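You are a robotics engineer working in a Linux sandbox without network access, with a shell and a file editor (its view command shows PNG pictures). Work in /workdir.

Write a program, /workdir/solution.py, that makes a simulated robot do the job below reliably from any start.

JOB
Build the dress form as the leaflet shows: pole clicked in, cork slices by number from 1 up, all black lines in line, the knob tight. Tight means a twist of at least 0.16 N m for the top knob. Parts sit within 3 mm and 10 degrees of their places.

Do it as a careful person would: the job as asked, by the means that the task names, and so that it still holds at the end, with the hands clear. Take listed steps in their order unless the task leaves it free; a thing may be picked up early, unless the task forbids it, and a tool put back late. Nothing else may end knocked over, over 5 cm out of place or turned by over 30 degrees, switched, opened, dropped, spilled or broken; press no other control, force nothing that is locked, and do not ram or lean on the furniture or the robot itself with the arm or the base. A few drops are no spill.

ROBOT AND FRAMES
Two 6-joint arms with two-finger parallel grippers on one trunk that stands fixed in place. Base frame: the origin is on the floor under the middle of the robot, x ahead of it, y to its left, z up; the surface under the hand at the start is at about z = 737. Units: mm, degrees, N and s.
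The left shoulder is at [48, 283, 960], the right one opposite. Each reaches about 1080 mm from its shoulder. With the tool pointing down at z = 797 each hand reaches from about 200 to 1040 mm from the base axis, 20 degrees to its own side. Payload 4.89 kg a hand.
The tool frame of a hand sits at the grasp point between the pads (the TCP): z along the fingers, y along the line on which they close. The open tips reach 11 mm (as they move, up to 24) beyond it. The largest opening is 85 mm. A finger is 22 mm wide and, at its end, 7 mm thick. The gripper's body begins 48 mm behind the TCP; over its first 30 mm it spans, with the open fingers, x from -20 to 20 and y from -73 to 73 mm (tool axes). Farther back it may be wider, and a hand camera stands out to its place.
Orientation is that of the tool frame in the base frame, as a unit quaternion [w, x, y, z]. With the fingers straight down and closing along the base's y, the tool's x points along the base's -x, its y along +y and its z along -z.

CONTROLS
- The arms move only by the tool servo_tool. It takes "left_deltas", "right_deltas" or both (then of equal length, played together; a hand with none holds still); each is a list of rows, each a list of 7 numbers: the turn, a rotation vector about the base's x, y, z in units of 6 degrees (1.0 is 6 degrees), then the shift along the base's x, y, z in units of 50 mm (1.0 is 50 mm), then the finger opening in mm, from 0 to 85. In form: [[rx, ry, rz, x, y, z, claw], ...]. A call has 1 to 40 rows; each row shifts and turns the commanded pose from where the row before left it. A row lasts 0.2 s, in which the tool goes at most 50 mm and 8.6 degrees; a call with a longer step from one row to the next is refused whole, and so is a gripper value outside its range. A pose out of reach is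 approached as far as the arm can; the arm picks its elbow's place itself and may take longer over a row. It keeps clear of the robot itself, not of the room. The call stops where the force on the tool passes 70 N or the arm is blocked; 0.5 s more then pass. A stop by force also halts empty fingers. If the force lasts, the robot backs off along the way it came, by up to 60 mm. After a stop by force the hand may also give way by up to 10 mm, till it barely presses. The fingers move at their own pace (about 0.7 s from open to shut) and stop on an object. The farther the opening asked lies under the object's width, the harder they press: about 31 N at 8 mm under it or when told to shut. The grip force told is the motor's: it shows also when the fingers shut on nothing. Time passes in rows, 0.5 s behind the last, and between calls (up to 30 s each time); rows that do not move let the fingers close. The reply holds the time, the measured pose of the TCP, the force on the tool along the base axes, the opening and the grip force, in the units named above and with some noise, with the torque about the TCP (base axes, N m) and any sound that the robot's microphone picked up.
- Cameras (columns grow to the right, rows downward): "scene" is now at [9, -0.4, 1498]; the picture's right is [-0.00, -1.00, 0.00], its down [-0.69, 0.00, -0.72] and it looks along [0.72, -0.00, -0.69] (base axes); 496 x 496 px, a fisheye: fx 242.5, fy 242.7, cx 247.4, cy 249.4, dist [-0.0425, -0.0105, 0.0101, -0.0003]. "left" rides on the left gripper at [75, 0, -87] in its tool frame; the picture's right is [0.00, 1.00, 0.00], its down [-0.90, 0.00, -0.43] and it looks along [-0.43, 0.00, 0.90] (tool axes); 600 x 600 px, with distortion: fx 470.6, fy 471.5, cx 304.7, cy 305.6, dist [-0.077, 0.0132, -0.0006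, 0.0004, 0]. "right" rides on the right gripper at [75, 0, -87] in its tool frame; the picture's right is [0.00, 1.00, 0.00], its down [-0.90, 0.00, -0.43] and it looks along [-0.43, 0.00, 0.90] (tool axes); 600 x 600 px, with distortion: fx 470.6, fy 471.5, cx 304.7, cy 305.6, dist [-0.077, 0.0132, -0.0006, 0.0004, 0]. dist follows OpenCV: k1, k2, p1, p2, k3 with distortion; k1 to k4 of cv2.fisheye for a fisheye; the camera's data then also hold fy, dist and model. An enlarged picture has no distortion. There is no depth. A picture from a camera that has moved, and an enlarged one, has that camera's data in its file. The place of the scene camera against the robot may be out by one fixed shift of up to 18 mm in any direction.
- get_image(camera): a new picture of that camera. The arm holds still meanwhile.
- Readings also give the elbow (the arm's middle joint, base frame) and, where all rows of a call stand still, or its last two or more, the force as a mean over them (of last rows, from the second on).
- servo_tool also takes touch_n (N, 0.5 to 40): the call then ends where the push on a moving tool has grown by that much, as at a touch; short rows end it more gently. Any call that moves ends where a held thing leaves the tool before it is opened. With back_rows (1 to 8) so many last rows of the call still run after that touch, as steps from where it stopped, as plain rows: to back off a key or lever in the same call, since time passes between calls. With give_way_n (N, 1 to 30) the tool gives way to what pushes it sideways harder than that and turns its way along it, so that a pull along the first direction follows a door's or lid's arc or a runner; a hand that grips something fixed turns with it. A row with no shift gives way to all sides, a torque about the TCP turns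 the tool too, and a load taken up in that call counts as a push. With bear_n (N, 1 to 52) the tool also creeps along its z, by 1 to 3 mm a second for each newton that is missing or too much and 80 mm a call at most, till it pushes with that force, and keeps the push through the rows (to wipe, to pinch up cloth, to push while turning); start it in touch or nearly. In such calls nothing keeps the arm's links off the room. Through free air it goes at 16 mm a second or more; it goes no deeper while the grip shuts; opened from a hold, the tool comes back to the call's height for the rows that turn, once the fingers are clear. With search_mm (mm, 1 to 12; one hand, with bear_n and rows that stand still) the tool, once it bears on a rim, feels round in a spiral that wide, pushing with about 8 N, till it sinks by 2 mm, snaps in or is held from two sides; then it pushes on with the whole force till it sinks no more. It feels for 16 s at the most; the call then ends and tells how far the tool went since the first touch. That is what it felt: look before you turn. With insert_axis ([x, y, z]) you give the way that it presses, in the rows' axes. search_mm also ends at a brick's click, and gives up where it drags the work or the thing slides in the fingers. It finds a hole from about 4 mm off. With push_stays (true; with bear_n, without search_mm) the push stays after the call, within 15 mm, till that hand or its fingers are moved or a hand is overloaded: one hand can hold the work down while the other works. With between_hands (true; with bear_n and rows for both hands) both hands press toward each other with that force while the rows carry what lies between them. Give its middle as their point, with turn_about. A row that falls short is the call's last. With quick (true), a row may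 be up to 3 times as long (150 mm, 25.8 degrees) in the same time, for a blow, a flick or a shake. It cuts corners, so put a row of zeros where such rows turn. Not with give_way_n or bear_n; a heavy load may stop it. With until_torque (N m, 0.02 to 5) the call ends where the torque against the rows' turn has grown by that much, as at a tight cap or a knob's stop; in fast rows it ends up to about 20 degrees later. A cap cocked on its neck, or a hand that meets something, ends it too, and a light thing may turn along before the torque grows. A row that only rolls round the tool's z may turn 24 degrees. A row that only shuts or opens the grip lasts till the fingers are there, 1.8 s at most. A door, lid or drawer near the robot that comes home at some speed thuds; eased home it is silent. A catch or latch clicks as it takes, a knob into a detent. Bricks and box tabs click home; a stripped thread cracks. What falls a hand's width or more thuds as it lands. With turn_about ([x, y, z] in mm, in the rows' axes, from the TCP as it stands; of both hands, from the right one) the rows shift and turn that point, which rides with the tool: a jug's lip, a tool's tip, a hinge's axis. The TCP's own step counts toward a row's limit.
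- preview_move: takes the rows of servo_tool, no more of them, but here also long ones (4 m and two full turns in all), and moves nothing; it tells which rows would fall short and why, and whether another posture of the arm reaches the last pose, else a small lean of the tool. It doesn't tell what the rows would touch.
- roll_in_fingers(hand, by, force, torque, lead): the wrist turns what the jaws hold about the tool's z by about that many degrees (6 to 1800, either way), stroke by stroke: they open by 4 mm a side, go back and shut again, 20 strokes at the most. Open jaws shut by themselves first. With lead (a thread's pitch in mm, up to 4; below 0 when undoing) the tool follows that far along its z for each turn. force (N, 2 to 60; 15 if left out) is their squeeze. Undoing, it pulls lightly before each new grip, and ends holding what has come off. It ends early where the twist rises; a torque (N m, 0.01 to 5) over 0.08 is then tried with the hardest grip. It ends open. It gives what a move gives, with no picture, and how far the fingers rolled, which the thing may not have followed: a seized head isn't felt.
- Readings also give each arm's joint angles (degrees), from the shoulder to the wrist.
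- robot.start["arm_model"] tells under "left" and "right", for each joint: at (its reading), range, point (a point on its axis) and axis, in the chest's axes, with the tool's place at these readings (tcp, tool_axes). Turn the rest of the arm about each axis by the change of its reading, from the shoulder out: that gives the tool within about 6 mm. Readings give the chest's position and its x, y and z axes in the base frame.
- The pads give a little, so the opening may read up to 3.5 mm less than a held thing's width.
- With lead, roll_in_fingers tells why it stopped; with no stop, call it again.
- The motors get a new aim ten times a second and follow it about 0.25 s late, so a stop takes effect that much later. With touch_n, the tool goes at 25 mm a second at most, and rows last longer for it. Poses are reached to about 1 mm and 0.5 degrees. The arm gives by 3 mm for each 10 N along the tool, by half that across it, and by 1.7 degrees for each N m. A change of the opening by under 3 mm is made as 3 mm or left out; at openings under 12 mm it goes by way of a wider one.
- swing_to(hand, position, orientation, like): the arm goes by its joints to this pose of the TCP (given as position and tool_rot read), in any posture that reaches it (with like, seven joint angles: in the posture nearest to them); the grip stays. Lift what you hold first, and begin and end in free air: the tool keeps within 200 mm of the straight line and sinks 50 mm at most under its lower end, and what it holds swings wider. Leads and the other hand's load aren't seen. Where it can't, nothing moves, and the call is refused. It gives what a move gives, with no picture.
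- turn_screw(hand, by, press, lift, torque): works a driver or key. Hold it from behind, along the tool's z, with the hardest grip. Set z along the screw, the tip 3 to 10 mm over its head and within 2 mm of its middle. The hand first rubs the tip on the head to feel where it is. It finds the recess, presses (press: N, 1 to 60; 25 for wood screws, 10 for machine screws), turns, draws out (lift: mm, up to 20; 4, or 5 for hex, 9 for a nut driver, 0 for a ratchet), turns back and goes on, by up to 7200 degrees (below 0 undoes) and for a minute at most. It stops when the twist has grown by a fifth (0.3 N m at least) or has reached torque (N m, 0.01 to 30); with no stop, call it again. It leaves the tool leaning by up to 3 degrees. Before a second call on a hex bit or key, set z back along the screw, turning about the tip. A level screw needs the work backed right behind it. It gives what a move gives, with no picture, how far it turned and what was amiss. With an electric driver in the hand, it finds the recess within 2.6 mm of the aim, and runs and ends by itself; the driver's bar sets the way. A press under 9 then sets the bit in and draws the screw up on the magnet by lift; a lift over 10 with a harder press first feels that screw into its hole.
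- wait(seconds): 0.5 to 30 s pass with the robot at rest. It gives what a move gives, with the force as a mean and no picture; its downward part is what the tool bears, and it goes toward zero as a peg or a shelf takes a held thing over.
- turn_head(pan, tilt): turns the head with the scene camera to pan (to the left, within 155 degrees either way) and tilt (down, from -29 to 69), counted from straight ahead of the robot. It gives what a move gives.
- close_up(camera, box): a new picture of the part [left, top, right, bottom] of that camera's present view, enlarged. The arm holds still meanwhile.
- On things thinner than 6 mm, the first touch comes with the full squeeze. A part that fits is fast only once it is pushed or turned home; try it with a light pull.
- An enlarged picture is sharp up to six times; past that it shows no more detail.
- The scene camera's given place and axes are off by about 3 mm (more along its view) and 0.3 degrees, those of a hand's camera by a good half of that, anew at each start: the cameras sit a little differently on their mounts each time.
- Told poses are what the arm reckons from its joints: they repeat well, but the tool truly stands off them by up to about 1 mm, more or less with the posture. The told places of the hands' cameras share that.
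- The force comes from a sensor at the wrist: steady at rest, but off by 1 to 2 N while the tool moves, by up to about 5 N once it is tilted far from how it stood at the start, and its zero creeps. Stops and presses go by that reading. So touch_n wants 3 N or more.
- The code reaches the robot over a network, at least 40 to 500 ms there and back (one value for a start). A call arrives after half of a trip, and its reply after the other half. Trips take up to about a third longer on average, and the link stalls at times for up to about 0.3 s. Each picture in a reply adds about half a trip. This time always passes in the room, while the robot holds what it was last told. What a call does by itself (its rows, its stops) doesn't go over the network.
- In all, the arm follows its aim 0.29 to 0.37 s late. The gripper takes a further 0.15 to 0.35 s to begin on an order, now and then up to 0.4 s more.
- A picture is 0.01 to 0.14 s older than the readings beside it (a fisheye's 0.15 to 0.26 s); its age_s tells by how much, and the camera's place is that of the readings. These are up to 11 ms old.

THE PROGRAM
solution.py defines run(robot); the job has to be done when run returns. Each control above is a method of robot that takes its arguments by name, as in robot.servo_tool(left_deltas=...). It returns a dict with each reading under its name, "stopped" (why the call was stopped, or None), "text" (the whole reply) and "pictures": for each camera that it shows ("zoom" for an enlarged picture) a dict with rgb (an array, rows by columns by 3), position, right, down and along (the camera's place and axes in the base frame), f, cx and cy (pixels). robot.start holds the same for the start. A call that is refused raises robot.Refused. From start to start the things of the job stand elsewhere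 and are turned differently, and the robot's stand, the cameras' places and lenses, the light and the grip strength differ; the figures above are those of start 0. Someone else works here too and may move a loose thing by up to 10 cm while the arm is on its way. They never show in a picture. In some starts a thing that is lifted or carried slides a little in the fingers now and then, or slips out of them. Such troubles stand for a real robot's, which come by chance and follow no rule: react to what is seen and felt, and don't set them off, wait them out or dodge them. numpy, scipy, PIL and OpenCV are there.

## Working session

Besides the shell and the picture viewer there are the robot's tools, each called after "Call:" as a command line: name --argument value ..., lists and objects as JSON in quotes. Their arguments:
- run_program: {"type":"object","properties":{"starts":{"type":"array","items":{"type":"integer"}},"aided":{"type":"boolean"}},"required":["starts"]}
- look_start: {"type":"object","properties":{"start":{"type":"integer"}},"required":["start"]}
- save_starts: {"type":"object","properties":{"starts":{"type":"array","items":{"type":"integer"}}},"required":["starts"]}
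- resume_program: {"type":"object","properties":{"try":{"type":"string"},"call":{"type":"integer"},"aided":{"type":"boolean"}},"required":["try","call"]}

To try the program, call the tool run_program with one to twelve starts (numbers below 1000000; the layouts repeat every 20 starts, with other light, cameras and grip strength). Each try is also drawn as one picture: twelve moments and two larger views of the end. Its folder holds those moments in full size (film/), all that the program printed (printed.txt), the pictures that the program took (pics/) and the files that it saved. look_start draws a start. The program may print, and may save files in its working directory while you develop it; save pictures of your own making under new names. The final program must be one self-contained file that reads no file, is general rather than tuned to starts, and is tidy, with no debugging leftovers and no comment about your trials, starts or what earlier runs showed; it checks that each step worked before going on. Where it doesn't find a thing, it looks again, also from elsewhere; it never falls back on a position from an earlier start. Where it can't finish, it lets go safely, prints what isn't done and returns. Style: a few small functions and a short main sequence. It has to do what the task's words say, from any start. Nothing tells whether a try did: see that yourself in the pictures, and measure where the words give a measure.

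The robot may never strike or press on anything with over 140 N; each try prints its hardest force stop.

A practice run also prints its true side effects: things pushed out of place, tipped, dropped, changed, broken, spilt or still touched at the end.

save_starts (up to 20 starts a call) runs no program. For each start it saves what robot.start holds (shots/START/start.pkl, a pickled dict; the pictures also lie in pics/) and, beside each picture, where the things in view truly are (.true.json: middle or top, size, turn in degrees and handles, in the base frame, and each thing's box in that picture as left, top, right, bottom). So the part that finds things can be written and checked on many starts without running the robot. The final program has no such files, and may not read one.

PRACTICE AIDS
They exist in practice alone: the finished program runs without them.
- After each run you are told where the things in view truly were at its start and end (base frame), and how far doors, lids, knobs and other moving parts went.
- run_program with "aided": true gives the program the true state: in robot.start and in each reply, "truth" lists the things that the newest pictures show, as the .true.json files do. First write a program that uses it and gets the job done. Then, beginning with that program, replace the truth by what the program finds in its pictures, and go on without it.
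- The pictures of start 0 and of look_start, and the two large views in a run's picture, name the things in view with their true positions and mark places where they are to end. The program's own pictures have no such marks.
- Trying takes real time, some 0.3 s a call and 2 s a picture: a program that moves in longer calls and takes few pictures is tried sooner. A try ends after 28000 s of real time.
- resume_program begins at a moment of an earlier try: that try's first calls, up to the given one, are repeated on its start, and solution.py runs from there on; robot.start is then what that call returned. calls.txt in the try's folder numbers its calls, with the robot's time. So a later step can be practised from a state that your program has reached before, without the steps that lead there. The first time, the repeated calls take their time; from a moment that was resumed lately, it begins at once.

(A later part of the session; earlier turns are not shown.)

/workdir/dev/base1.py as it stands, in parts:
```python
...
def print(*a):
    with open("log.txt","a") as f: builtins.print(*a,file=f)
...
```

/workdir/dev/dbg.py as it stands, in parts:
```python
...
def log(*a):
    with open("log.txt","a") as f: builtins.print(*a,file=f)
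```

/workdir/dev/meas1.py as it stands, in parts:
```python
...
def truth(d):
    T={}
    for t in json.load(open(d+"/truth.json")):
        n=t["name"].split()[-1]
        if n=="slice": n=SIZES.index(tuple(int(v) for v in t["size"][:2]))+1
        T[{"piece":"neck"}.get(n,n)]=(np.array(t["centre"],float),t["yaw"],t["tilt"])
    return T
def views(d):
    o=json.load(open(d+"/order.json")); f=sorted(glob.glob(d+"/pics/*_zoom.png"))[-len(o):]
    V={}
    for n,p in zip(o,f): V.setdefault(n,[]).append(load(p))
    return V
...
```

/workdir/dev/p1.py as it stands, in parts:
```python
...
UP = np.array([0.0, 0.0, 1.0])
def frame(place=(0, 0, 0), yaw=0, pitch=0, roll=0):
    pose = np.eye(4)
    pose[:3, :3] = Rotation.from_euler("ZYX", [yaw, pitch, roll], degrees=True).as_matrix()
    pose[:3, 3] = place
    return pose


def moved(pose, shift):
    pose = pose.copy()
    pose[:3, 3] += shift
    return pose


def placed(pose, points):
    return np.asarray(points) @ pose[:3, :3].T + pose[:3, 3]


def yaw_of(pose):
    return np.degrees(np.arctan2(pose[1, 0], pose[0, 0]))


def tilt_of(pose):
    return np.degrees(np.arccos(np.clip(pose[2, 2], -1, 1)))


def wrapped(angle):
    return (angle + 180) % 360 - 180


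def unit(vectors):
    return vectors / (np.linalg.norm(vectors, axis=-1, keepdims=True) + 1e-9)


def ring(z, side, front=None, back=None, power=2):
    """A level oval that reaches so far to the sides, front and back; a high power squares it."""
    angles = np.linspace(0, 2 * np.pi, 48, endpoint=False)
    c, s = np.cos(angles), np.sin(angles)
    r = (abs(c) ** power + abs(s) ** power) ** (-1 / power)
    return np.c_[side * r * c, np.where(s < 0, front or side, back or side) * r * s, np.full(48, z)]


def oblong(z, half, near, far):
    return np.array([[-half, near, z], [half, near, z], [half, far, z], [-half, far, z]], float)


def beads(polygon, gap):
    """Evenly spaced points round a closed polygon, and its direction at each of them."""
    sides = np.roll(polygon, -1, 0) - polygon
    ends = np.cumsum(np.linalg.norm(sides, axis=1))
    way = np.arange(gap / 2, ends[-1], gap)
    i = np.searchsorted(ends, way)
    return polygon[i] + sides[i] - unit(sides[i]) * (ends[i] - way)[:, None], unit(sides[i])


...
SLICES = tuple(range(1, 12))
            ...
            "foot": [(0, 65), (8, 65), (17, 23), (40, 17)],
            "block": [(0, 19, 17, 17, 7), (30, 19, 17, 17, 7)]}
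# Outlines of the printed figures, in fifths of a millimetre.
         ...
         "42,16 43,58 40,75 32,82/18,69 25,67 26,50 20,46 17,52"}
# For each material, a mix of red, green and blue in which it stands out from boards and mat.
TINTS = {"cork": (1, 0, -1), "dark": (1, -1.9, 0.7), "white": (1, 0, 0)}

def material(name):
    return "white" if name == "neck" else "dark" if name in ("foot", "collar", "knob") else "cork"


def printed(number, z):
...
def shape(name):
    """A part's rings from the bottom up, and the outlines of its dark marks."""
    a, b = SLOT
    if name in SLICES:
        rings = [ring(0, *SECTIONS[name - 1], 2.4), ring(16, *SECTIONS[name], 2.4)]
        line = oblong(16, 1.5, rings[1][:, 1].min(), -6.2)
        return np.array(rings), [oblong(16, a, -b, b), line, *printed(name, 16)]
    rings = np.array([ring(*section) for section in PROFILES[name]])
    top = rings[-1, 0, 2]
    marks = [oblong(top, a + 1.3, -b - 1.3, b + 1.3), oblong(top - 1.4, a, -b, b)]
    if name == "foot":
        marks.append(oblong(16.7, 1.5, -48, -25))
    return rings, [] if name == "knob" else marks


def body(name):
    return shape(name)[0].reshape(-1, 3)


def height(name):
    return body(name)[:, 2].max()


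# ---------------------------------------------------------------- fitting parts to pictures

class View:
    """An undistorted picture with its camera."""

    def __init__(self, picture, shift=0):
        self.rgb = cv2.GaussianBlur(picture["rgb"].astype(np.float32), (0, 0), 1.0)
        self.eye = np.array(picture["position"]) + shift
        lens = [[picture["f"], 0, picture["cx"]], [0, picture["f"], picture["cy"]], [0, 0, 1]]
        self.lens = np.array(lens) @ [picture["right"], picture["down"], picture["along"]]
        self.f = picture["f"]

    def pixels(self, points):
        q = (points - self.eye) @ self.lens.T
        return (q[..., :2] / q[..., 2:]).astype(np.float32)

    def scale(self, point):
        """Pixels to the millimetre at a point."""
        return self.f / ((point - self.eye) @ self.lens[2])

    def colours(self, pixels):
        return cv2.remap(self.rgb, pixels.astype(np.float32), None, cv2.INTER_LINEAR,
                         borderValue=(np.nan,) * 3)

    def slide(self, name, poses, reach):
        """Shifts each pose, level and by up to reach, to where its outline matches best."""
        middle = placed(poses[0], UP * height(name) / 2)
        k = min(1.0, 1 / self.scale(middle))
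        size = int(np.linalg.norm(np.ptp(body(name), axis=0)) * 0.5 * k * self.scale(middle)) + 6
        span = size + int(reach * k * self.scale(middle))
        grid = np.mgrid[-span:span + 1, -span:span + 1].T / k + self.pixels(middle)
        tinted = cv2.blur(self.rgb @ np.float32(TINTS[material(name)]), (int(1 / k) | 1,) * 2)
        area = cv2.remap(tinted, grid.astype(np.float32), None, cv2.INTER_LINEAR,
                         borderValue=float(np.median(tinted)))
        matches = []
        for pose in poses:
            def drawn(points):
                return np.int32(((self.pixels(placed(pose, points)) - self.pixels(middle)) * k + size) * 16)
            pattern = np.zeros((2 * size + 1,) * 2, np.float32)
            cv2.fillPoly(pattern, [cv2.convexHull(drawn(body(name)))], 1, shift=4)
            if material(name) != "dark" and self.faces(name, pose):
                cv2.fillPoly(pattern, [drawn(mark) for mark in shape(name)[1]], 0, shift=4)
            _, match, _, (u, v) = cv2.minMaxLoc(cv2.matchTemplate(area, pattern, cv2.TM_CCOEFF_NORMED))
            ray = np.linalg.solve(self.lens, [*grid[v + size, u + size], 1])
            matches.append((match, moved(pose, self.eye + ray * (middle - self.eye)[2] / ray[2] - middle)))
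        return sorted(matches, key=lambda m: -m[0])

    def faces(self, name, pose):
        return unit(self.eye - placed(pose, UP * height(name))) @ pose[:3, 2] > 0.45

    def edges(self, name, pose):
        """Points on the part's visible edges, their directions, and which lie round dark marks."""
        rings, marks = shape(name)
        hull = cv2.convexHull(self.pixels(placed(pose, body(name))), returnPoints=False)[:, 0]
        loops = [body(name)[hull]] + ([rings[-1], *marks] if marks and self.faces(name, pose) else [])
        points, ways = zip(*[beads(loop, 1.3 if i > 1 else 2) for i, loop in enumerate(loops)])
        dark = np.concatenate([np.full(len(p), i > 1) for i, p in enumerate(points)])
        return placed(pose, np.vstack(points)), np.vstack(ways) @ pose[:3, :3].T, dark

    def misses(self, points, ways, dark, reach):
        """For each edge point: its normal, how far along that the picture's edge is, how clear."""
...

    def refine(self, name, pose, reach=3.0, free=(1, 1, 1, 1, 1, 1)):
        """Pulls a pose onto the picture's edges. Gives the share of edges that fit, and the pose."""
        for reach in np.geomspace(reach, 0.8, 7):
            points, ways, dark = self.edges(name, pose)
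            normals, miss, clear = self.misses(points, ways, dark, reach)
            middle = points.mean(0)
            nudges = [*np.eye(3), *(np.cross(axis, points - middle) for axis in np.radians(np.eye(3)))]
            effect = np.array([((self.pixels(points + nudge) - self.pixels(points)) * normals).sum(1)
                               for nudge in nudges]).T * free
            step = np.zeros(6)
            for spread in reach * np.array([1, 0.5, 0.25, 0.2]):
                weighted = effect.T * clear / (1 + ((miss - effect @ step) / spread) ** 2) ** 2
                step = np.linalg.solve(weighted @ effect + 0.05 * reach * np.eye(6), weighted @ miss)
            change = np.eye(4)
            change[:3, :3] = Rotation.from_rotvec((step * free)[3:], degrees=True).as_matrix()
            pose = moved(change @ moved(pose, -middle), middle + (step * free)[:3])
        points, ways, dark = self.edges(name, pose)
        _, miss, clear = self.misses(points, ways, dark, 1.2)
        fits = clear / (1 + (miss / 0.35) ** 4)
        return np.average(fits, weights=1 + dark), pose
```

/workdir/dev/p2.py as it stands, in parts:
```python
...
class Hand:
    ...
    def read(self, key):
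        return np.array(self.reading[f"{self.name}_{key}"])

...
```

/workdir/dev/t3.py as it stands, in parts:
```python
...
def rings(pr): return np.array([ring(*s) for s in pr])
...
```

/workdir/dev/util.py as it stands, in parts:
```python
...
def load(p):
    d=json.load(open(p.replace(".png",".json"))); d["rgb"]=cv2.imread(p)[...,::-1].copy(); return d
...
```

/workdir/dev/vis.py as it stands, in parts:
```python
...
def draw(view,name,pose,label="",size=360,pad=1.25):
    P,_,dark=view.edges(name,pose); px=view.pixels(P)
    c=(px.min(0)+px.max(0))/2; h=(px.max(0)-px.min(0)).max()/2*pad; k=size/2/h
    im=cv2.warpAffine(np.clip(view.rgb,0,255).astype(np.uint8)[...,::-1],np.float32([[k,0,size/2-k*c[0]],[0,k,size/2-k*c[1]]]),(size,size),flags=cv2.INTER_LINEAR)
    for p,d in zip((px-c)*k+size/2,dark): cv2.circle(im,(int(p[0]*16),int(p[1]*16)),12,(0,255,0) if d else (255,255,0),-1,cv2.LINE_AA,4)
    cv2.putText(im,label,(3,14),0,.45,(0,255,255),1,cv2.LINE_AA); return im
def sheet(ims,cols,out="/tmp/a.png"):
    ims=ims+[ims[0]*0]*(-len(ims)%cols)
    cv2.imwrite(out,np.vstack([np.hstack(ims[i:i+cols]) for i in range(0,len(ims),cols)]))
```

```bash
cd /workdir; sed -n '1,3p;8,10p' runs/011_start27/log.txt; cat > dev/t4.py <<'E'
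import sys,time,glob; sys.path[:0]=["dev","."]
from p1 import *; from vis import *; from meas1 import truth; from util import load
np.set_printoptions(linewidth=220,suppress=True)
ims=[];A=[]
for d in sorted(glob.glob("runs/011_start*")):
    T=truth(d); V=[View(load(p)) for p in sorted(glob.glob(d+"/pics/*_zoom.png"))[:3]]
    tz=T["foot"][0][2]-20
    G=np.stack(np.meshgrid(np.arange(300,1300,2),np.arange(-900,900,2),tz+12,indexing="ij"),-1)[:,:,0]
    top=np.nanmax([np.nan_to_num(v.colours(v.pixels(G))) for v in V],0)
    ims.append(cv2.resize(top.astype(np.uint8)[::-1,::-1,::-1],(480,267),interpolation=cv2.INTER_AREA))
    L=np.log(top+4); mat=L[...,1]-L[...,0]>.25; ref=np.median(L[mat],0)
    def f(c): c=np.log(c+4)-ref; return np.array([c[0]-c[1],c[2]-c[1],c[1]])
    def at(p,r=4): i,j=int((p[0]-300)/2),int((p[1]+900)/2); return f(np.median(top[i-r:i+r+1,j-r:j+r+1].reshape(-1,3),0))
    A.append([np.r_[ref[0]-ref[1],ref[2]-ref[1],ref[1]],at((T[10][0]+T[8][0]+T[2][0])/3,45),at(T[1][0]+[14,0,0],12),at(T["foot"][0],22),at(T["collar"][0]+[8,4,0],5),at(T["neck"][0]+[2,0,0],4),at(T["pole"][0]+[5,0,0],6)])
A=np.array(A)
for i,n in enumerate("matraw board cork foot collar neck block".split()): print(n,A[:,i].min(0).round(2),np.median(A[:,i],0).round(2),A[:,i].max(0).round(2))
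sheet(ims,3)
E
python3 dev/t4.py
```

```text
collar 25 [ 0.6  0.2 -0.3] [ 151.  422. 1375.] [ 149.  428. 1375.] [-5.3 12.4  0.  87.8 99.8 90.  -5.4]
5 25 [-0.8 -0.9  0.8] [ 180.  397. 1367.] [ 182.  404. 1367.] [ 7.6 16.7  0.  82.3 99.2 90.1  7.6]
neck 25 [ 0.5  1.2 -0.5] [ 235.9  409.  1347. ] [ 236.  416. 1347.] [ 1.3 24.4  0.  71.8 96.2 89.9  1.2]
6 25 [-0.3  0.8  0.2] [ 156.  -401.8 1374. ] [ 157. -409. 1374.] [  6.7  13.2   0.   86.9 100.3  90.3   6.7]
knob 25 [ 0.4 -0.8 -0.2] [ 161.  -441.9 1371.8] [ 160. -448. 1372.] [-15.9  14.1   0.   85.8 100.   89.5 -15.9]
7 25 [-0.1  0.9 -0.3] [ 219.  -435.1 1354.1] [ 217. -442. 1354.] [-7.9 22.1  0.  75.  96.9 90.2 -7.9]
matraw [-0.5  -0.21  4.41] [-0.44 -0.17  4.6 ] [-0.41 -0.09  4.91]
board [0.42 0.16 0.21] [0.44 0.18 0.25] [0.45 0.2  0.28]
cork [ 0.64 -0.28  0.28] [ 0.7  -0.27  0.41] [ 0.73 -0.22  0.44]
foot [ 0.62 -0.02 -0.22] [ 0.65  0.01 -0.11] [ 0.7   0.03 -0.04]
collar [ 0.6  -0.24 -1.19] [ 0.71 -0.1  -0.99] [ 0.77  0.05 -0.92]
neck [ 0.42  0.05 -0.23] [0.46 0.09 0.07] [0.49 0.17 0.24]
block [ 0.62 -0.2  -0.5 ] [ 0.66 -0.19 -0.26] [ 0.68 -0.12 -0.  ]
```

View /tmp/a.png

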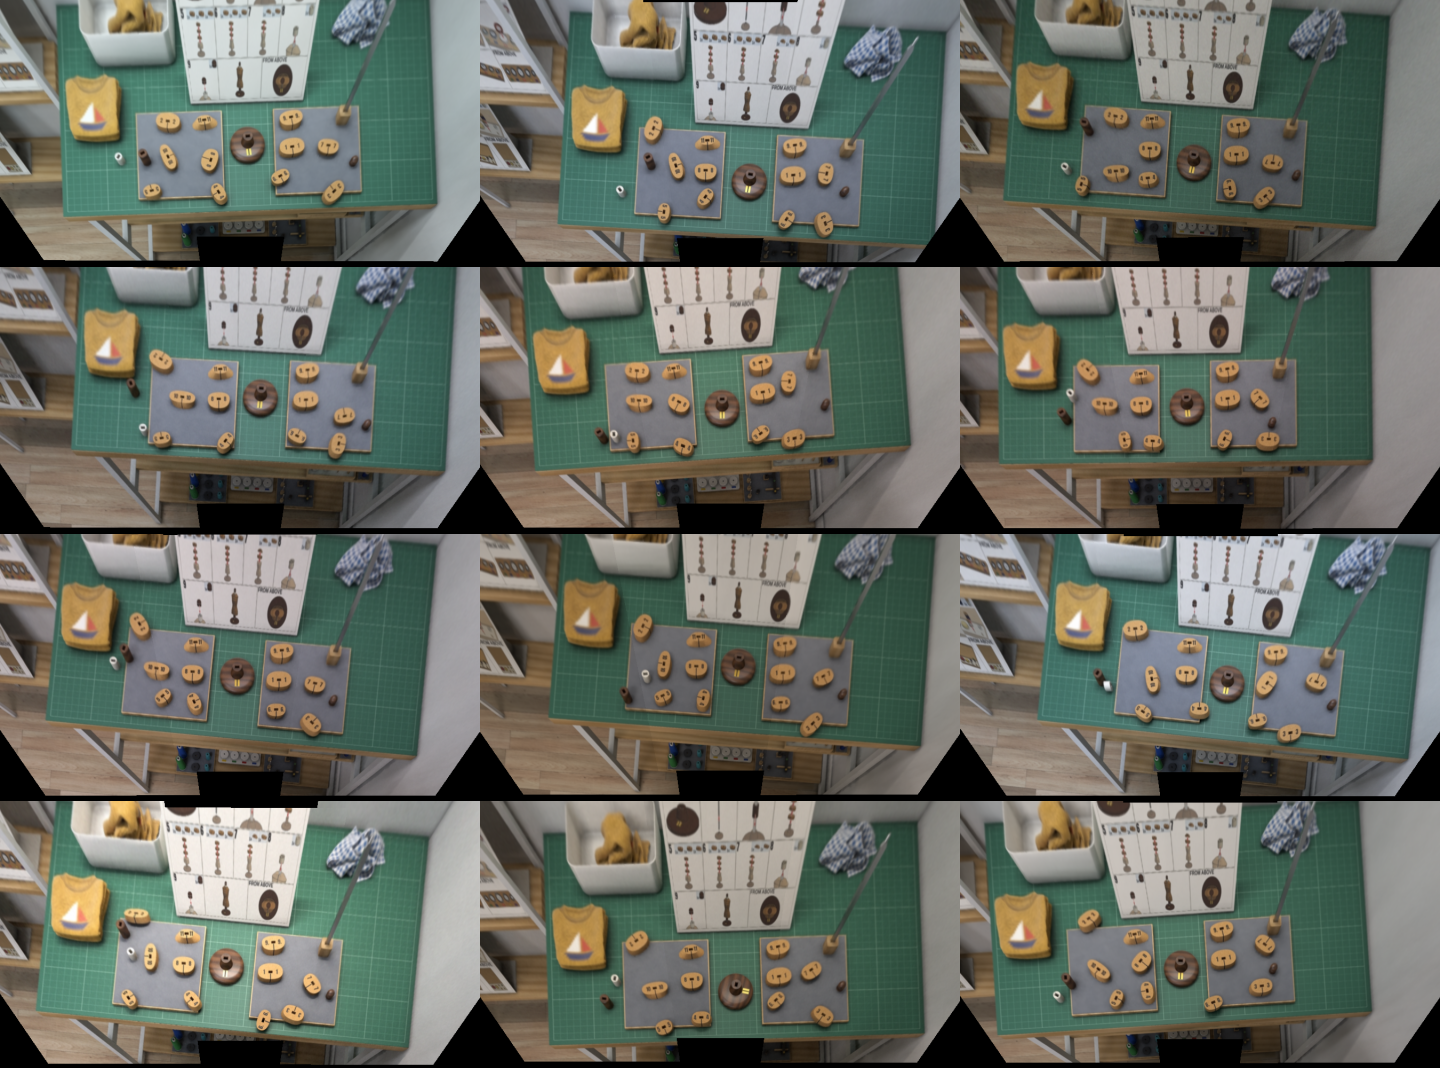

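```bash
cd /workdir && python3 - <<'E'
s=open("dev/p1.py").read()
s=s.replace('''            "block": [(0, 19, 17, 17, 7), (30, 19, 17, 17, 7)]}''','''            "block": [(0, 19, 17, 17, 7), (30, 19, 17, 17, 7)],
            "pole": [(0, 7, 4, 4, 40), (249, 7, 4, 4, 40), (256, 3), (268, 2.3)],
            "pole end": [(0, 7, 4, 4, 40), (25, 7, 4, 4, 40)],
            "pin": [(0, 7, 4, 4, 40), (19, 2.3)]}''')
s=s.replace('''    return rings, [] if name == "knob" else marks''','''    return rings, marks if name in ("foot", "block", "collar", "neck") else []''')
s=s.replace('''        loops = [body(name)[hull]] + ([rings[-1], *marks] if marks and self.faces(name, pose) else [])
        points, ways = zip(*[beads(loop, 1.3 if i > 1 else 2) for i, loop in enumerate(loops)])''','''        loops = [body(name)[hull]] + ([rings[-1], *marks] if self.faces(name, pose) else [])
        points, ways = zip(*[beads(loop, 1.3 if i > 1 else 2) for i, loop in enumerate(loops)])''')
s=s.replace('''        return unit(self.eye - placed(pose, UP * height(name))) @ pose[:3, 2] > 0.45''','''        """Whether the part shows the camera a flat top."""
        sight = unit(self.eye - placed(pose, UP * height(name)))
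        return name not in ("knob", "pole", "pole end") and sight @ pose[:3, 2] > 0.4''')
s=s.replace('''    way = np.arange(gap / 2, ends[-1], gap)''','''    gap = min(gap, ends[-1] / 24)
    way = np.arange(gap / 2, ends[-1], gap)''')
s=s.replace('''def height(name):
    return body(name)[:, 2].max()
''','''def height(name):
    return body(name)[:, 2].max()


def middle_of(name, pose):
    return placed(pose, UP * height(name) / 2)


def resting(name, place, yaw, pitch=0):
    """The pose of a part that rests on a place, turned and tipped by these angles."""
    pose = frame(yaw=yaw, pitch=pitch)
    return moved(pose, place - np.r_[middle_of(name, pose)[:2], placed(pose, body(name))[:, 2].min()])


def ways_to_rest(name, place):
    """The poses in which a part may be found on a place."""
    if name in SLICES or name == "foot":
        return [resting(name, place, yaw) for yaw in range(0, 360, 15)]
    upright = [resting(name, place, yaw) for yaw in range(0, 1 if name == "knob" else 180, 30)]
    tipped = {"knob": 360, "block": 0}.get(name, 180)
    return upright + [resting(name, place, yaw, 90) for yaw in range(0, tipped, 20)]
''')
s=s.replace("middle = placed(poses[0], UP * height(name) / 2)","middle = middle_of(name, poses[0])")
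s+='''
    def fit(self, name, guesses, reach, free=ANY_WAY):
        """The best fit of a part from some guesses of its pose, as a score and a pose."""
        starts = [pose for _, pose in self.slide(name, guesses, reach)][:4 if name in SLICES else 24]
        starts += guesses[:len(guesses) == 1]
        best = max((self.refine(name, pose, free) for pose in starts), key=score_of)
        for axis, sign in product(range(4), (1, -1)):
            if best[0] < 0.85 and free[axis + axis // 2]:
                amounts = np.eye(4)[axis] * sign * (3, 3, 14, 14)
                top = placed(best[1], UP * height(name))
                nudge = frame(top + (*amounts[:2], 0), 0, *amounts[2:])
                best = max(best, self.refine(name, nudge @ moved(best[1], -top), free), key=score_of)
        return best
'''
s=s.replace('''def refine(self, name, pose, reach=3.0, free=(1, 1, 1, 1, 1, 1)):''','''def refine(self, name, pose, free=ANY_WAY):''').replace("np.geomspace(reach, 0.8, 7)","np.geomspace(3, 0.8, 7) * coarse")
s=s.replace('''        for reach in np.geomspace''','''        coarse = max(1.0, 2 / self.scale(pose[:3, 3]))
        for reach in np.geomspace''').replace("self.misses(points, ways, dark, 1.2)","self.misses(points, ways, dark, coarse)").replace("(miss / 0.35)","(miss / 0.35 / coarse)")
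s=s.replace('''class View:''','''# What a fit may change: shifts along x, y and z, then turns about them.
ANY_WAY, UPRIGHT, ON_LEVEL = (1, 1, 1, 1, 1, 1), (1, 1, 1, 0, 0, 1), (1, 1, 0, 0, 0, 1)


def score_of(fit):
    return fit[0]


class View:''').replace("sorted(matches, key=lambda m: -m[0])","sorted(matches, key=score_of, reverse=True)")
open("dev/p1.py","w").write(s)
E
cat > dev/t5.py <<'E'
import sys,time,glob; sys.path[:0]=["dev","."]
from p1 import *; from meas1 import truth,views; from vis import *; import pickle
from multiprocessing import Pool
cv2.setNumThreads(1)
NAMES=[*SLICES,"block","collar","knob","neck"]
def job(d):
    T=truth(d); V=views(d); tz=T["foot"][0][2]-20; T["block"]=(np.r_[T["pole"][0][:2],tz+25],T["pole"][1],0); out=[]
    for n in V:
        v=View(V[n][0]); c,yaw,tl=T[n]; t=time.time()
        N=[m for m in NAMES if material(m)==material(n)] if n!="foot" else [n]
        res=sorted([(*v.fit(m,ways_to_rest(m,np.r_[c[:2]+[12,-9],tz+(0 if n=="foot" else 10)]),30,UPRIGHT if m in("foot","block") else ANY_WAY),m) for m in N],key=lambda r:-r[0])
        sc,p,m=res[0]; out.append((d[-2:],n,m,sc,res[1][0] if len(res)>1 else 0,middle_of(m,p)-c,wrapped(2*(yaw_of(p)-yaw))/2 if n in("collar","neck","block") else wrapped(yaw_of(p)-yaw),tilt_of(p),tl,time.time()-t,draw(v,m,p,f"{d[-2:]} {n}>{m} {sc:.2f}",240)))
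    return out
with Pool(2) as P: R=sum(P.map(job,[d for d in sorted(glob.glob("runs/011_start*")) if d[-2:]!="24"]+["runs/010_start4","runs/010_start13"]),[])
np.set_printoptions(suppress=True)
for g in ("slice","block","collar","knob","neck","foot"):
    r=[x for x in R if x[1]==g or (g=="slice" and x[1] in SLICES)]
    print(g,len(r),"wrong",sum(x[1]!=x[2] for x in r),"score",np.percentile([x[3] for x in r],[0,10,50]).round(2),"next",max(x[4] for x in r).__round__(2),"err mean",np.mean([x[5] for x in r],0).round(1),"max",np.abs([x[5] for x in r]).max(0).round(1),"yaw",np.abs([x[6] for x in r if x[8]<40]).max().round(1),"tilt",np.abs([x[7]-x[8] for x in r]).max().round(1),"t %.1f"%max(x[9] for x in r))
ims=[]
for g in ("slice","block","collar","knob","neck"):
    ims+=[x[-1] for x in sorted([x for x in R if x[1]==g or (g=="slice" and x[1] in SLICES)],key=lambda x:x[3])[:6]]
sheet(ims,6)
E
time OMP_NUM_THREADS=1 python3 dev/t5.py
```

```text
slice 85 wrong 1 score [0.51 0.88 0.93] next 0.71 err mean [-0.5 -1.   0.1] max [ 9.9  6.8 40.8] yaw 2.0 tilt 12.2 t 3.0
block 11 wrong 0 score [0.34 0.34 0.37] next 0.31 err mean [-7.1  0.   9.7] max [12.1  4.3 20.4] yaw 90.0 tilt 0.0 t 3.1
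collar 13 wrong 0 score [0.54 0.81 0.87] next 0.68 err mean [-1.8 -1.  -1.2] max [7.6 8.4 4.9] yaw 9.2 tilt 99.3 t 0.4
knob 13 wrong 0 score [0.81 0.85 0.87] next 0.41 err mean [ 0.9 -0.3 -3.6] max [ 3.4  1.6 10.1] yaw 130.1 tilt 14.4 t 0.4
neck 13 wrong 0 score [0.71 0.72 0.76] next 0 err mean [-1.6 -1.9  0.3] max [4.8 3.  4. ] yaw 0.4 tilt 0.5 t 0.2
foot 13 wrong 0 score [0.83 0.85 0.88] next 0 err mean [-1.1 -0.3  1.6] max [3.2 2.1 4.9] yaw 0.5 tilt 0.0 t 0.6
real	2m26.884s
user	4m40.961s
sys	0m0.320s
```

View /tmp/a.png

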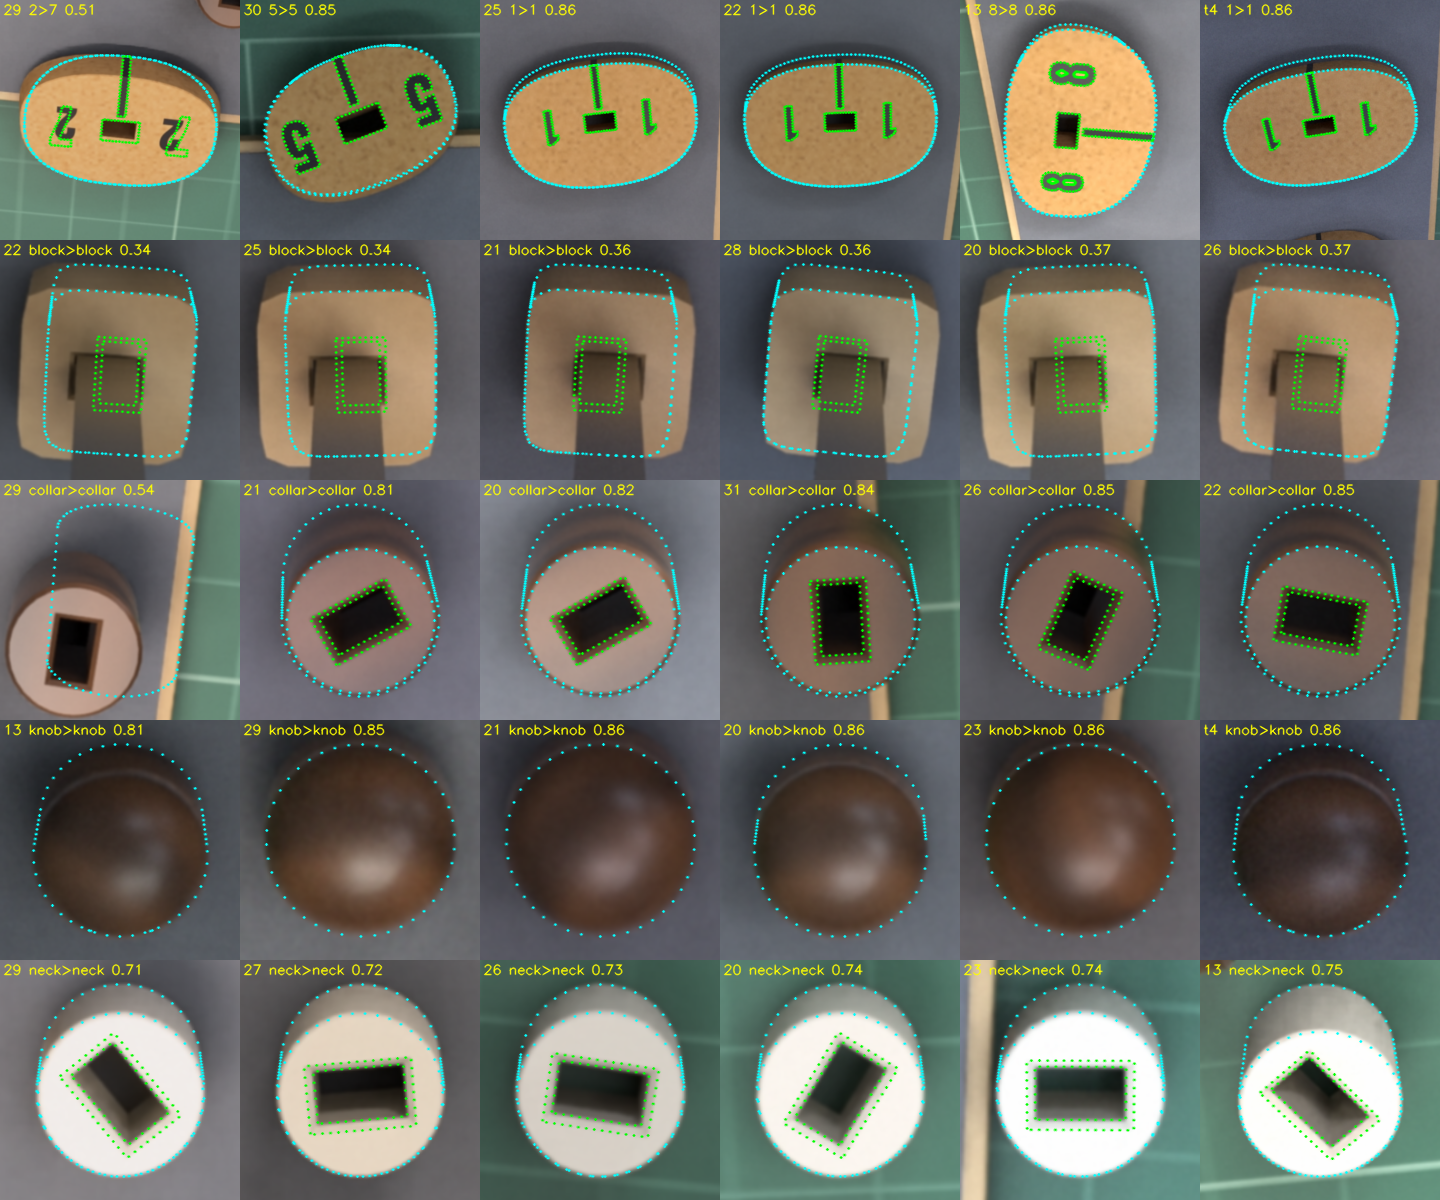

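```bash
cd /workdir && cp dev/p1.py dev/p1_region.py && python3 - <<'E'
s=open("dev/p1.py").read()
a=s.index("    def slide("); b=s.index("    def faces(")
s=s[:a]+'''    def slide(self, name, poses, reach):
        """Shifts each pose, level and by up to reach, to where its edges run like the picture's."""
        middle = middle_of(name, poses[0])
        centre, scale = self.pixels(middle), self.scale(middle)
        size = int(np.linalg.norm(body(name) - UP * height(name) / 2, axis=1).max() * 1.4) + 2
        grid = np.mgrid[-size - reach:size + reach + 1, -size - reach:size + reach + 1].T * scale + centre
        area = cv2.remap(cv2.GaussianBlur(self.grain, (0, 0), 1.2 * scale), grid.astype(np.float32),
                         None, cv2.INTER_LINEAR)
        matches = []
        for pose in poses:
            points, ways, _ = self.edges(name, pose)
            dx, dy = unit(self.pixels(points + ways) - self.pixels(points)).T
            u, v = np.rint((self.pixels(points) - centre) / scale + size).clip(0, 2 * size).astype(int).T
            pattern = np.zeros((2 * size + 1, 2 * size + 1, 2), np.float32)
            pattern[v, u] = np.c_[dy * dy - dx * dx, -2 * dx * dy]
            _, match, _, (u, v) = cv2.minMaxLoc(cv2.matchTemplate(area, pattern, cv2.TM_CCORR))
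            ray = np.linalg.solve(self.lens, [*grid[v + size, u + size], 1])
            matches.append((match, moved(pose, self.eye + ray * (middle - self.eye)[2] / ray[2] - middle)))
        return sorted(matches, key=score_of, reverse=True)

'''+s[b:]
s=s.replace('''        self.f = picture["f"]
''','''        self.f = picture["f"]
        dy, dx = np.gradient(cv2.GaussianBlur(self.rgb, (0, 0), 1.0), axis=(0, 1))
        directions = np.dstack([(dx * dx - dy * dy).sum(2), (2 * dx * dy).sum(2)])
        self.grain = directions / (np.linalg.norm(directions, axis=2, keepdims=True) + 12) ** 0.8
''')
a=s.index("# For each material, a mix"); b=s.index("def material")
s=s[:a]+"\n\n"+s[b:]
open("dev/p1.py","w").write(s)
E
cat > dev/t6.py <<'E'
import sys,time,glob; sys.path[:0]=["dev","."]
import p1; from p1 import *; from vis import *; from meas1 import truth,views; from util import load
from scipy.optimize import minimize
M={}; p1.shape=lambda n:M[n]; n="block"
def b(x): return np.array([ring(z,x[0],x[1],x[1],x[2]) for z in (0,x[3])]),[oblong(x[3],x[4],-x[5],x[5])]
x=np.array([20,18,7,30,8.6,5.6]); M[n]=b(x); F=[]
for d in ("runs/011_start20","runs/011_start21","runs/011_start27","runs/011_start29"):
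    T=truth(d); F.append([View(views(d)[n][0]),frame(np.r_[T["pole"][0][:2],T["foot"][0][2]-10],T["pole"][1])])
for i in (2,4): F.append([View(load(f"runs/005_start0/pics/00{i}_zoom.png")),frame((847,-377,747),-88)])
for f in F: f.append(f[0].fit(n,[f[1]],8,UPRIGHT)[1])
def cost(x):
    M[n]=b(x); return -np.mean([v.refine(n,p,UPRIGHT)[0] for v,g,p in F])
r=minimize(cost,x,method="Nelder-Mead",options=dict(initial_simplex=np.vstack([x,x+np.diag([.5,.5,2,1.5,.5,.5])]),maxfev=250))
print(r.x.round(2),cost(x),cost(r.x)); ims=[]
for v,g,p in F:
    sc,p=v.refine(n,p,UPRIGHT); print("%.2f"%sc,(p-g)[:3,3].round(1),round(yaw_of(p)-yaw_of(g),1)); ims.append(draw(v,n,p,"",300))
sheet(ims,3)
E
python3 dev/t6.py
```

```text
[19.43 18.52  6.78 30.14  8.32  6.42] -0.6270932778419228 -0.6908132050249064
0.65 [-7.5 -0.2 14.3] 0.2
0.64 [-7.9  1.7 12.8] -0.3
0.68 [-9.3  0.8 12.8] -0.2
0.67 [-8.5  1.1 12.7] 0.2
0.75 [-12.1  -2.4   6.3] 0.3
0.77 [-9.3 -2.1  3.5] 0.4
```

View /tmp/a.png

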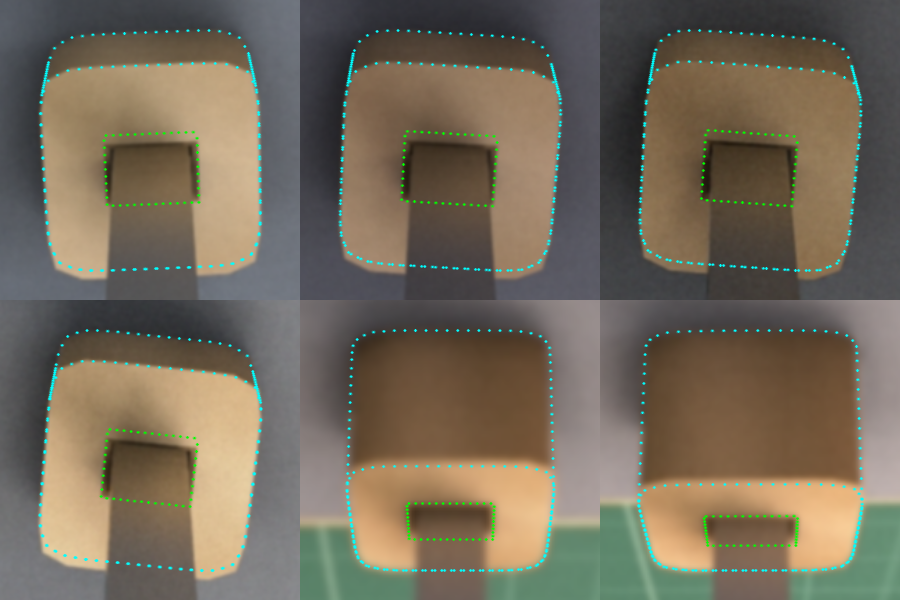

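```bash
cd /workdir && sed -i 's/x=np.array(\[20,18,7,30,8.6,5.6\])/x=np.array([20,20,7.5,31,8.6,5.6])/; s/ring(z,x\[0\],x\[1\],x\[1\],x\[2\])/ring(z,20,20,20,x[2])/' dev/t6.py && python3 dev/t6.py; sed -i 's/"block": \[(0, 19, 17, 17, 7), (30, 19, 17, 17, 7)\]/"block": [(0, 20, 20, 20, 7.5), (30, 20, 20, 20, 7.5)]/' dev/p1.py; time OMP_NUM_THREADS=1 python3 dev/t5.py
```

```text
[20.14 20.49  6.98 29.96  8.59  5.61] -0.8107791768736018 -0.841920611294232
0.83 [-3.9 -0.1  3.3] 0.2
0.82 [-4.2  1.7  1.5] -0.3
0.85 [-5.7  0.9  1.9] -0.1
0.84 [-5.   1.1  1.8] 0.3
0.85 [-5.5 -2.1  1.8] 0.2
0.87 [-4.7 -2.   1.3] 0.3
slice 85 wrong 0 score [0.86 0.88 0.93] next 0.71 err mean [-0.4 -1.1 -0.4] max [6.  6.8 7. ] yaw 0.8 tilt 2.5 t 3.7
block 11 wrong 0 score [0.64 0.65 0.65] next 0.3 err mean [-4.4 -0.2  2.1] max [5.7 2.1 5.5] yaw 0.5 tilt 0.0 t 3.8
collar 13 wrong 0 score [0.58 0.8  0.85] next 0.68 err mean [ 0.4 -2.4  0.1] max [21.6  9.4 13.5] yaw 0.8 tilt 2.0 t 0.4
knob 13 wrong 0 score [0.81 0.85 0.87] next 0.55 err mean [ 1.  -0.3 -4. ] max [ 3.4  1.6 12.2] yaw 130.1 tilt 14.8 t 0.4
neck 13 wrong 0 score [0.71 0.72 0.76] next 0 err mean [-1.6 -1.9  0.3] max [4.8 3.  4. ] yaw 0.4 tilt 0.5 t 0.2
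foot 13 wrong 0 score [0.83 0.85 0.88] next 0 err mean [-1.1 -0.3  1.6] max [3.2 2.1 4.9] yaw 0.5 tilt 0.0 t 0.6
real	2m58.562s
user	5m45.122s
sys	0m0.707s
```

```bash
cd /workdir && python3 -c "
import cv2; a=cv2.imread('/tmp/a.png'); cv2.imwrite('/tmp/b.png',a[240:720,:960])"
```

```text
(no output)
```

View /tmp/b.png

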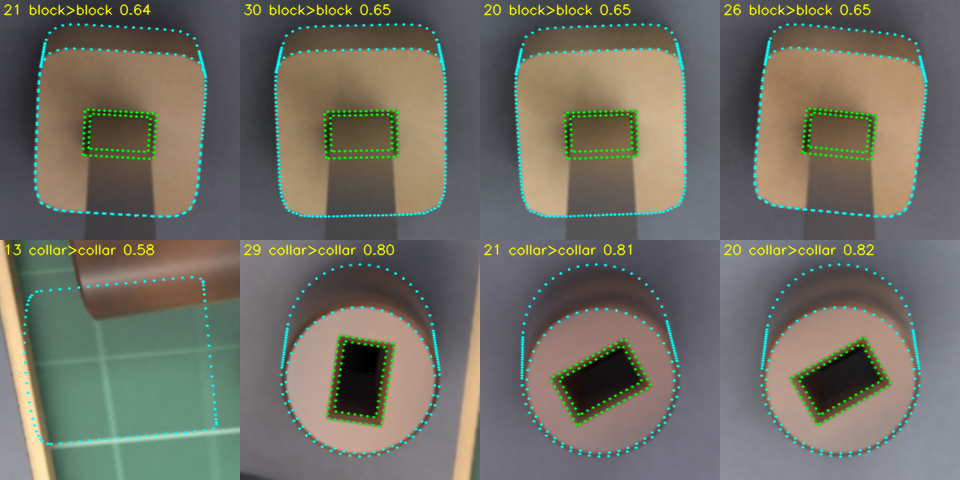

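```bash
cd /workdir && python3 - <<'E'
s=open("dev/p1.py").read()
a=s.index("class View:")
s=s[:a]+'''class View:
    """An undistorted picture with its camera."""

    def __init__(self, picture, camera_error=0):
        self.rgb = cv2.GaussianBlur(picture["rgb"].astype(np.float32), (0, 0), 1.0)
        self.eye, self.f = np.add(picture["position"], camera_error), picture["f"]
        lens = [[self.f, 0, picture["cx"]], [0, self.f, picture["cy"]], [0, 0, 1]]
        self.lens = np.array(lens) @ [picture["right"], picture["down"], picture["along"]]
        dy, dx = np.gradient(cv2.GaussianBlur(self.rgb, (0, 0), 1.0), axis=(0, 1))
        grain = np.dstack([(dx * dx - dy * dy).sum(2), (2 * dx * dy).sum(2)])
        self.grain = grain / (np.linalg.norm(grain, axis=2, keepdims=True) + 12) ** 0.8

    def pixels(self, points):
        q = (points - self.eye) @ self.lens.T
        return (q[..., :2] / q[..., 2:]).astype(np.float32)

    def scale(self, point):
        """Pixels to the millimetre at a point."""
        return self.f / ((point - self.eye) @ self.lens[2])

    def edges(self, name, pose):
        """Points on the part's visible edges, their directions, and which lie round dark marks."""
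        rings, marks = shape(name)
        hull = cv2.convexHull(self.pixels(placed(pose, body(name))), returnPoints=False)[:, 0]
        loops = [body(name)[hull]]
        if (marks or name == "pin") and unit(self.eye - pose[:3, 3]) @ pose[:3, 2] > 0.45:
            loops += [rings[-1], *marks]
        points, ways = zip(*[beads(loop, 1.3 if i > 1 else 2) for i, loop in enumerate(loops)])
        dark = np.concatenate([np.full(len(p), i > 1) for i, p in enumerate(points)])
        return placed(pose, np.vstack(points)), np.vstack(ways) @ pose[:3, :3].T, dark

    def slide(self, name, poses, reach):
        """Shifts each pose, level and by up to reach, to where edges and colour match best."""
        middle = middle_of(name, poses[0])
        centre, scale = self.pixels(middle), self.scale(middle)
        size = int(np.linalg.norm(body(name) - UP * height(name) / 2, axis=1).max() * 1.2) + 4
        steps = np.arange(-size - reach, size + reach + 1) * scale
        grid = np.dstack(np.meshgrid(steps, steps)) + centre
        grain = sampled(cv2.GaussianBlur(self.grain, (0, 0), 1.2 * scale), grid, 0)
        tint = sampled(self.rgb, grid, self.rgb.mean((0, 1))) @ TINTS[material(name)]
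        edge_matches, tint_matches = [], []
        for pose in poses:
            points, ways, _ = self.edges(name, pose)
            dx, dy = unit(self.pixels(points + ways) - self.pixels(points)).T
            at = np.int32(np.rint((self.pixels(points) - centre) / scale + size).clip(0, 2 * size))
            lines = np.zeros((2 * size + 1, 2 * size + 1, 2), np.float32)
            filled = cv2.fillPoly(lines[..., 0].copy(), [cv2.convexHull(at)], 1)
            lines[at[:, 1], at[:, 0]] = np.c_[dy * dy - dx * dx, -2 * dx * dy] / len(at) ** 0.5
            edge_matches.append(cv2.matchTemplate(grain, lines, cv2.TM_CCORR))
            tint_matches.append(cv2.matchTemplate(np.float32(tint), filled, cv2.TM_CCOEFF_NORMED))
        found = []
        for pose, match in zip(poses, edge_matches / (np.max(edge_matches) + 1e-6) + tint_matches):
            _, best, _, (u, v) = cv2.minMaxLoc(match)
            ray = np.linalg.solve(self.lens, [*grid[v + size, u + size], 1])
            found.append((best, moved(pose, self.eye - middle + ray * (middle - self.eye)[2] / ray[2])))
        return [pose for _, pose in sorted(found, key=score_of, reverse=True)]

    def misses(self, points, ways, dark, reach):
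        """For each edge point: its normal, how far along that the picture's edge is, how clear."""
        pixels, scale = self.pixels(points), self.scale(points.mean(0))
        normals = unit(self.pixels(points + ways) - pixels)[:, None, ::-1] * (-1, 1)
        steps = np.linspace(-reach, reach, 31) * scale
        probes = pixels[:, None] + normals * steps[:, None]
        rise = np.nan_to_num(sampled(self.rgb, probes + normals) - sampled(self.rgb, probes - normals))
        rise = np.where(dark[:, None], rise.sum(2) / 1.7, np.linalg.norm(rise, axis=2))
        best = (rise * (1 - 0.5 * (steps / steps[-1]) ** 2)).argmax(1)[:, None]
        top = np.take_along_axis(rise, best, 1)
        peak = np.maximum(rise - 0.6 * top, 0) * (abs(steps - steps[best]) < 3) + 1e-9
        clear = np.clip(top[:, 0] / 4 - 0.5, 0, 1)
        return normals[:, 0] / scale, peak @ steps / peak.sum(1) / scale, clear

    def refine(self, name, pose, free):
        """Pulls a pose onto the picture's edges. Gives the share of edges that fit, and the pose."""
        coarse = max(1.0, 2 / self.scale(pose[:3, 3]))
        for reach in np.geomspace(3, 0.8, 7) * coarse:
            points, ways, dark = self.edges(name, pose)
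            normals, miss, clear = self.misses(points, ways, dark, reach)
            middle = points.mean(0)
            nudges = [*np.eye(3), *np.cross(np.radians(np.eye(3))[:, None], points - middle)]
            effect = np.array([((self.pixels(points + nudge) - self.pixels(points)) * normals).sum(1)
                               for nudge in nudges]).T * free
            step = np.zeros(6)
            for spread in reach * np.array([1, 0.5, 0.25, 0.2]):
                weighted = effect.T * clear / (1 + ((miss - effect @ step) / spread) ** 2) ** 2
                step = np.linalg.solve(weighted @ effect + 0.05 * reach * np.eye(6), weighted @ miss)
            pose = moved(turned(pose, step[3:], middle), step[:3])
        points, ways, dark = self.edges(name, pose)
        _, miss, clear = self.misses(points, ways, dark, coarse)
        if not dark.any() and material(name) != "metal":
            inward = 3 * unit(middle - points)
            inside, outside = sampled(self.rgb, self.pixels(np.array([points + inward, points - inward])))
            clear = clear * np.where((inside - outside) @ TINTS[material(name)] > 2, 1, 0.4)
        return np.average(clear / (1 + (miss / 0.35 / coarse) ** 4), weights=1 + dark), pose

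    def fit(self, name, guesses, reach, free=ANY_WAY):
        """The best fit of a part from some guesses of its pose, as a score and a pose."""
        starts = self.slide(name, guesses, reach)[:4 if name in SLICES else 24] + guesses[:1]
        best = max((self.refine(name, pose, free) for pose in starts), key=score_of)
        for nudge, sign in product(np.diag([3, 3, 0, 14, 14, 0]) * free, (1, -1)):
            if best[0] < 0.85 and nudge.any():
                start = turned(best[1], sign * nudge[3:], placed(best[1], UP * height(name)))
                best = max(best, self.refine(name, moved(start, sign * nudge[:3]), free), key=score_of)
        return best
'''
s=s.replace('''def score_of(fit):
    return fit[0]
''','''def score_of(fit):
    return fit[0]


def sampled(image, pixels, outside=np.nan):
    return cv2.remap(image, pixels.astype(np.float32), None, cv2.INTER_LINEAR,
                     borderValue=(np.ones(3) * outside).tolist())
''')
s=s.replace('''def placed(''','''def turned(pose, turn, pivot):
    change = frame(pivot)
    change[:3, :3] = Rotation.from_rotvec(turn, degrees=True).as_matrix()
    return change @ moved(pose, -pivot)


def placed(''')
s=s.replace('''

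def material(name):
    return "white" if name == "neck" else "dark" if name in ("foot", "collar", "knob") else "cork"''','''MATERIALS = {"foot": "dark", "collar": "dark", "knob": "dark", "neck": "white", "block": "cork"}
# For each material, a mix of red, green and blue in which it stands out from boards and mat.
TINTS = {"cork": (1, 0, -1), "dark": (1, -1.6, 0.5), "white": (1, 0, 0), "metal": (0, 0, 0)}


def material(name):
    return "cork" if name in SLICES else MATERIALS.get(name, "metal")''')
open("dev/p1.py","w").write(s)
t=open("dev/t5.py").read()
t=t.replace('UPRIGHT if m in("foot","block") else ANY_WAY','ANY_WAY if m in SLICES else UPRIGHT').replace('''if n!="foot" else [n]''','''if n in ("collar","knob") else [n]''').replace('"runs/010_start4",','"runs/010_start4","runs/010_start8",')
open("dev/t5.py","w").write(t)
E
time OMP_NUM_THREADS=1 python3 dev/t5.py
```

```text
slice 96 wrong 0 score [0.86 0.88 0.93] next 0 err mean [-0.5 -1.  -0.3] max [6.  6.8 7. ] yaw 0.8 tilt 2.5 t 0.2
block 11 wrong 0 score [0.64 0.65 0.65] next 0 err mean [-4.4 -0.2  2.1] max [5.7 2.1 5.5] yaw 0.5 tilt 0.0 t 0.2
collar 14 wrong 0 score [0.79 0.8  0.87] next 0.59 err mean [-1.2 -1.7 -1.2] max [3.9 3.2 5. ] yaw 0.7 tilt 0.0 t 0.4
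knob 14 wrong 0 score [0.75 0.78 0.82] next 0.41 err mean [-0.4 -0.2 -0.1] max [2.5 1.6 4.2] yaw 130.6 tilt 0.0 t 0.4
neck 14 wrong 0 score [0.7  0.71 0.76] next 0 err mean [-1.6 -1.8  0.1] max [4.9 3.  4.3] yaw 0.4 tilt 0.0 t 0.2
foot 14 wrong 0 score [0.83 0.85 0.88] next 0 err mean [-1.1 -0.3  1.7] max [3.2 2.1 4.9] yaw 0.5 tilt 0.0 t 0.6
real	0m28.867s
user	0m49.367s
sys	0m0.690s
```

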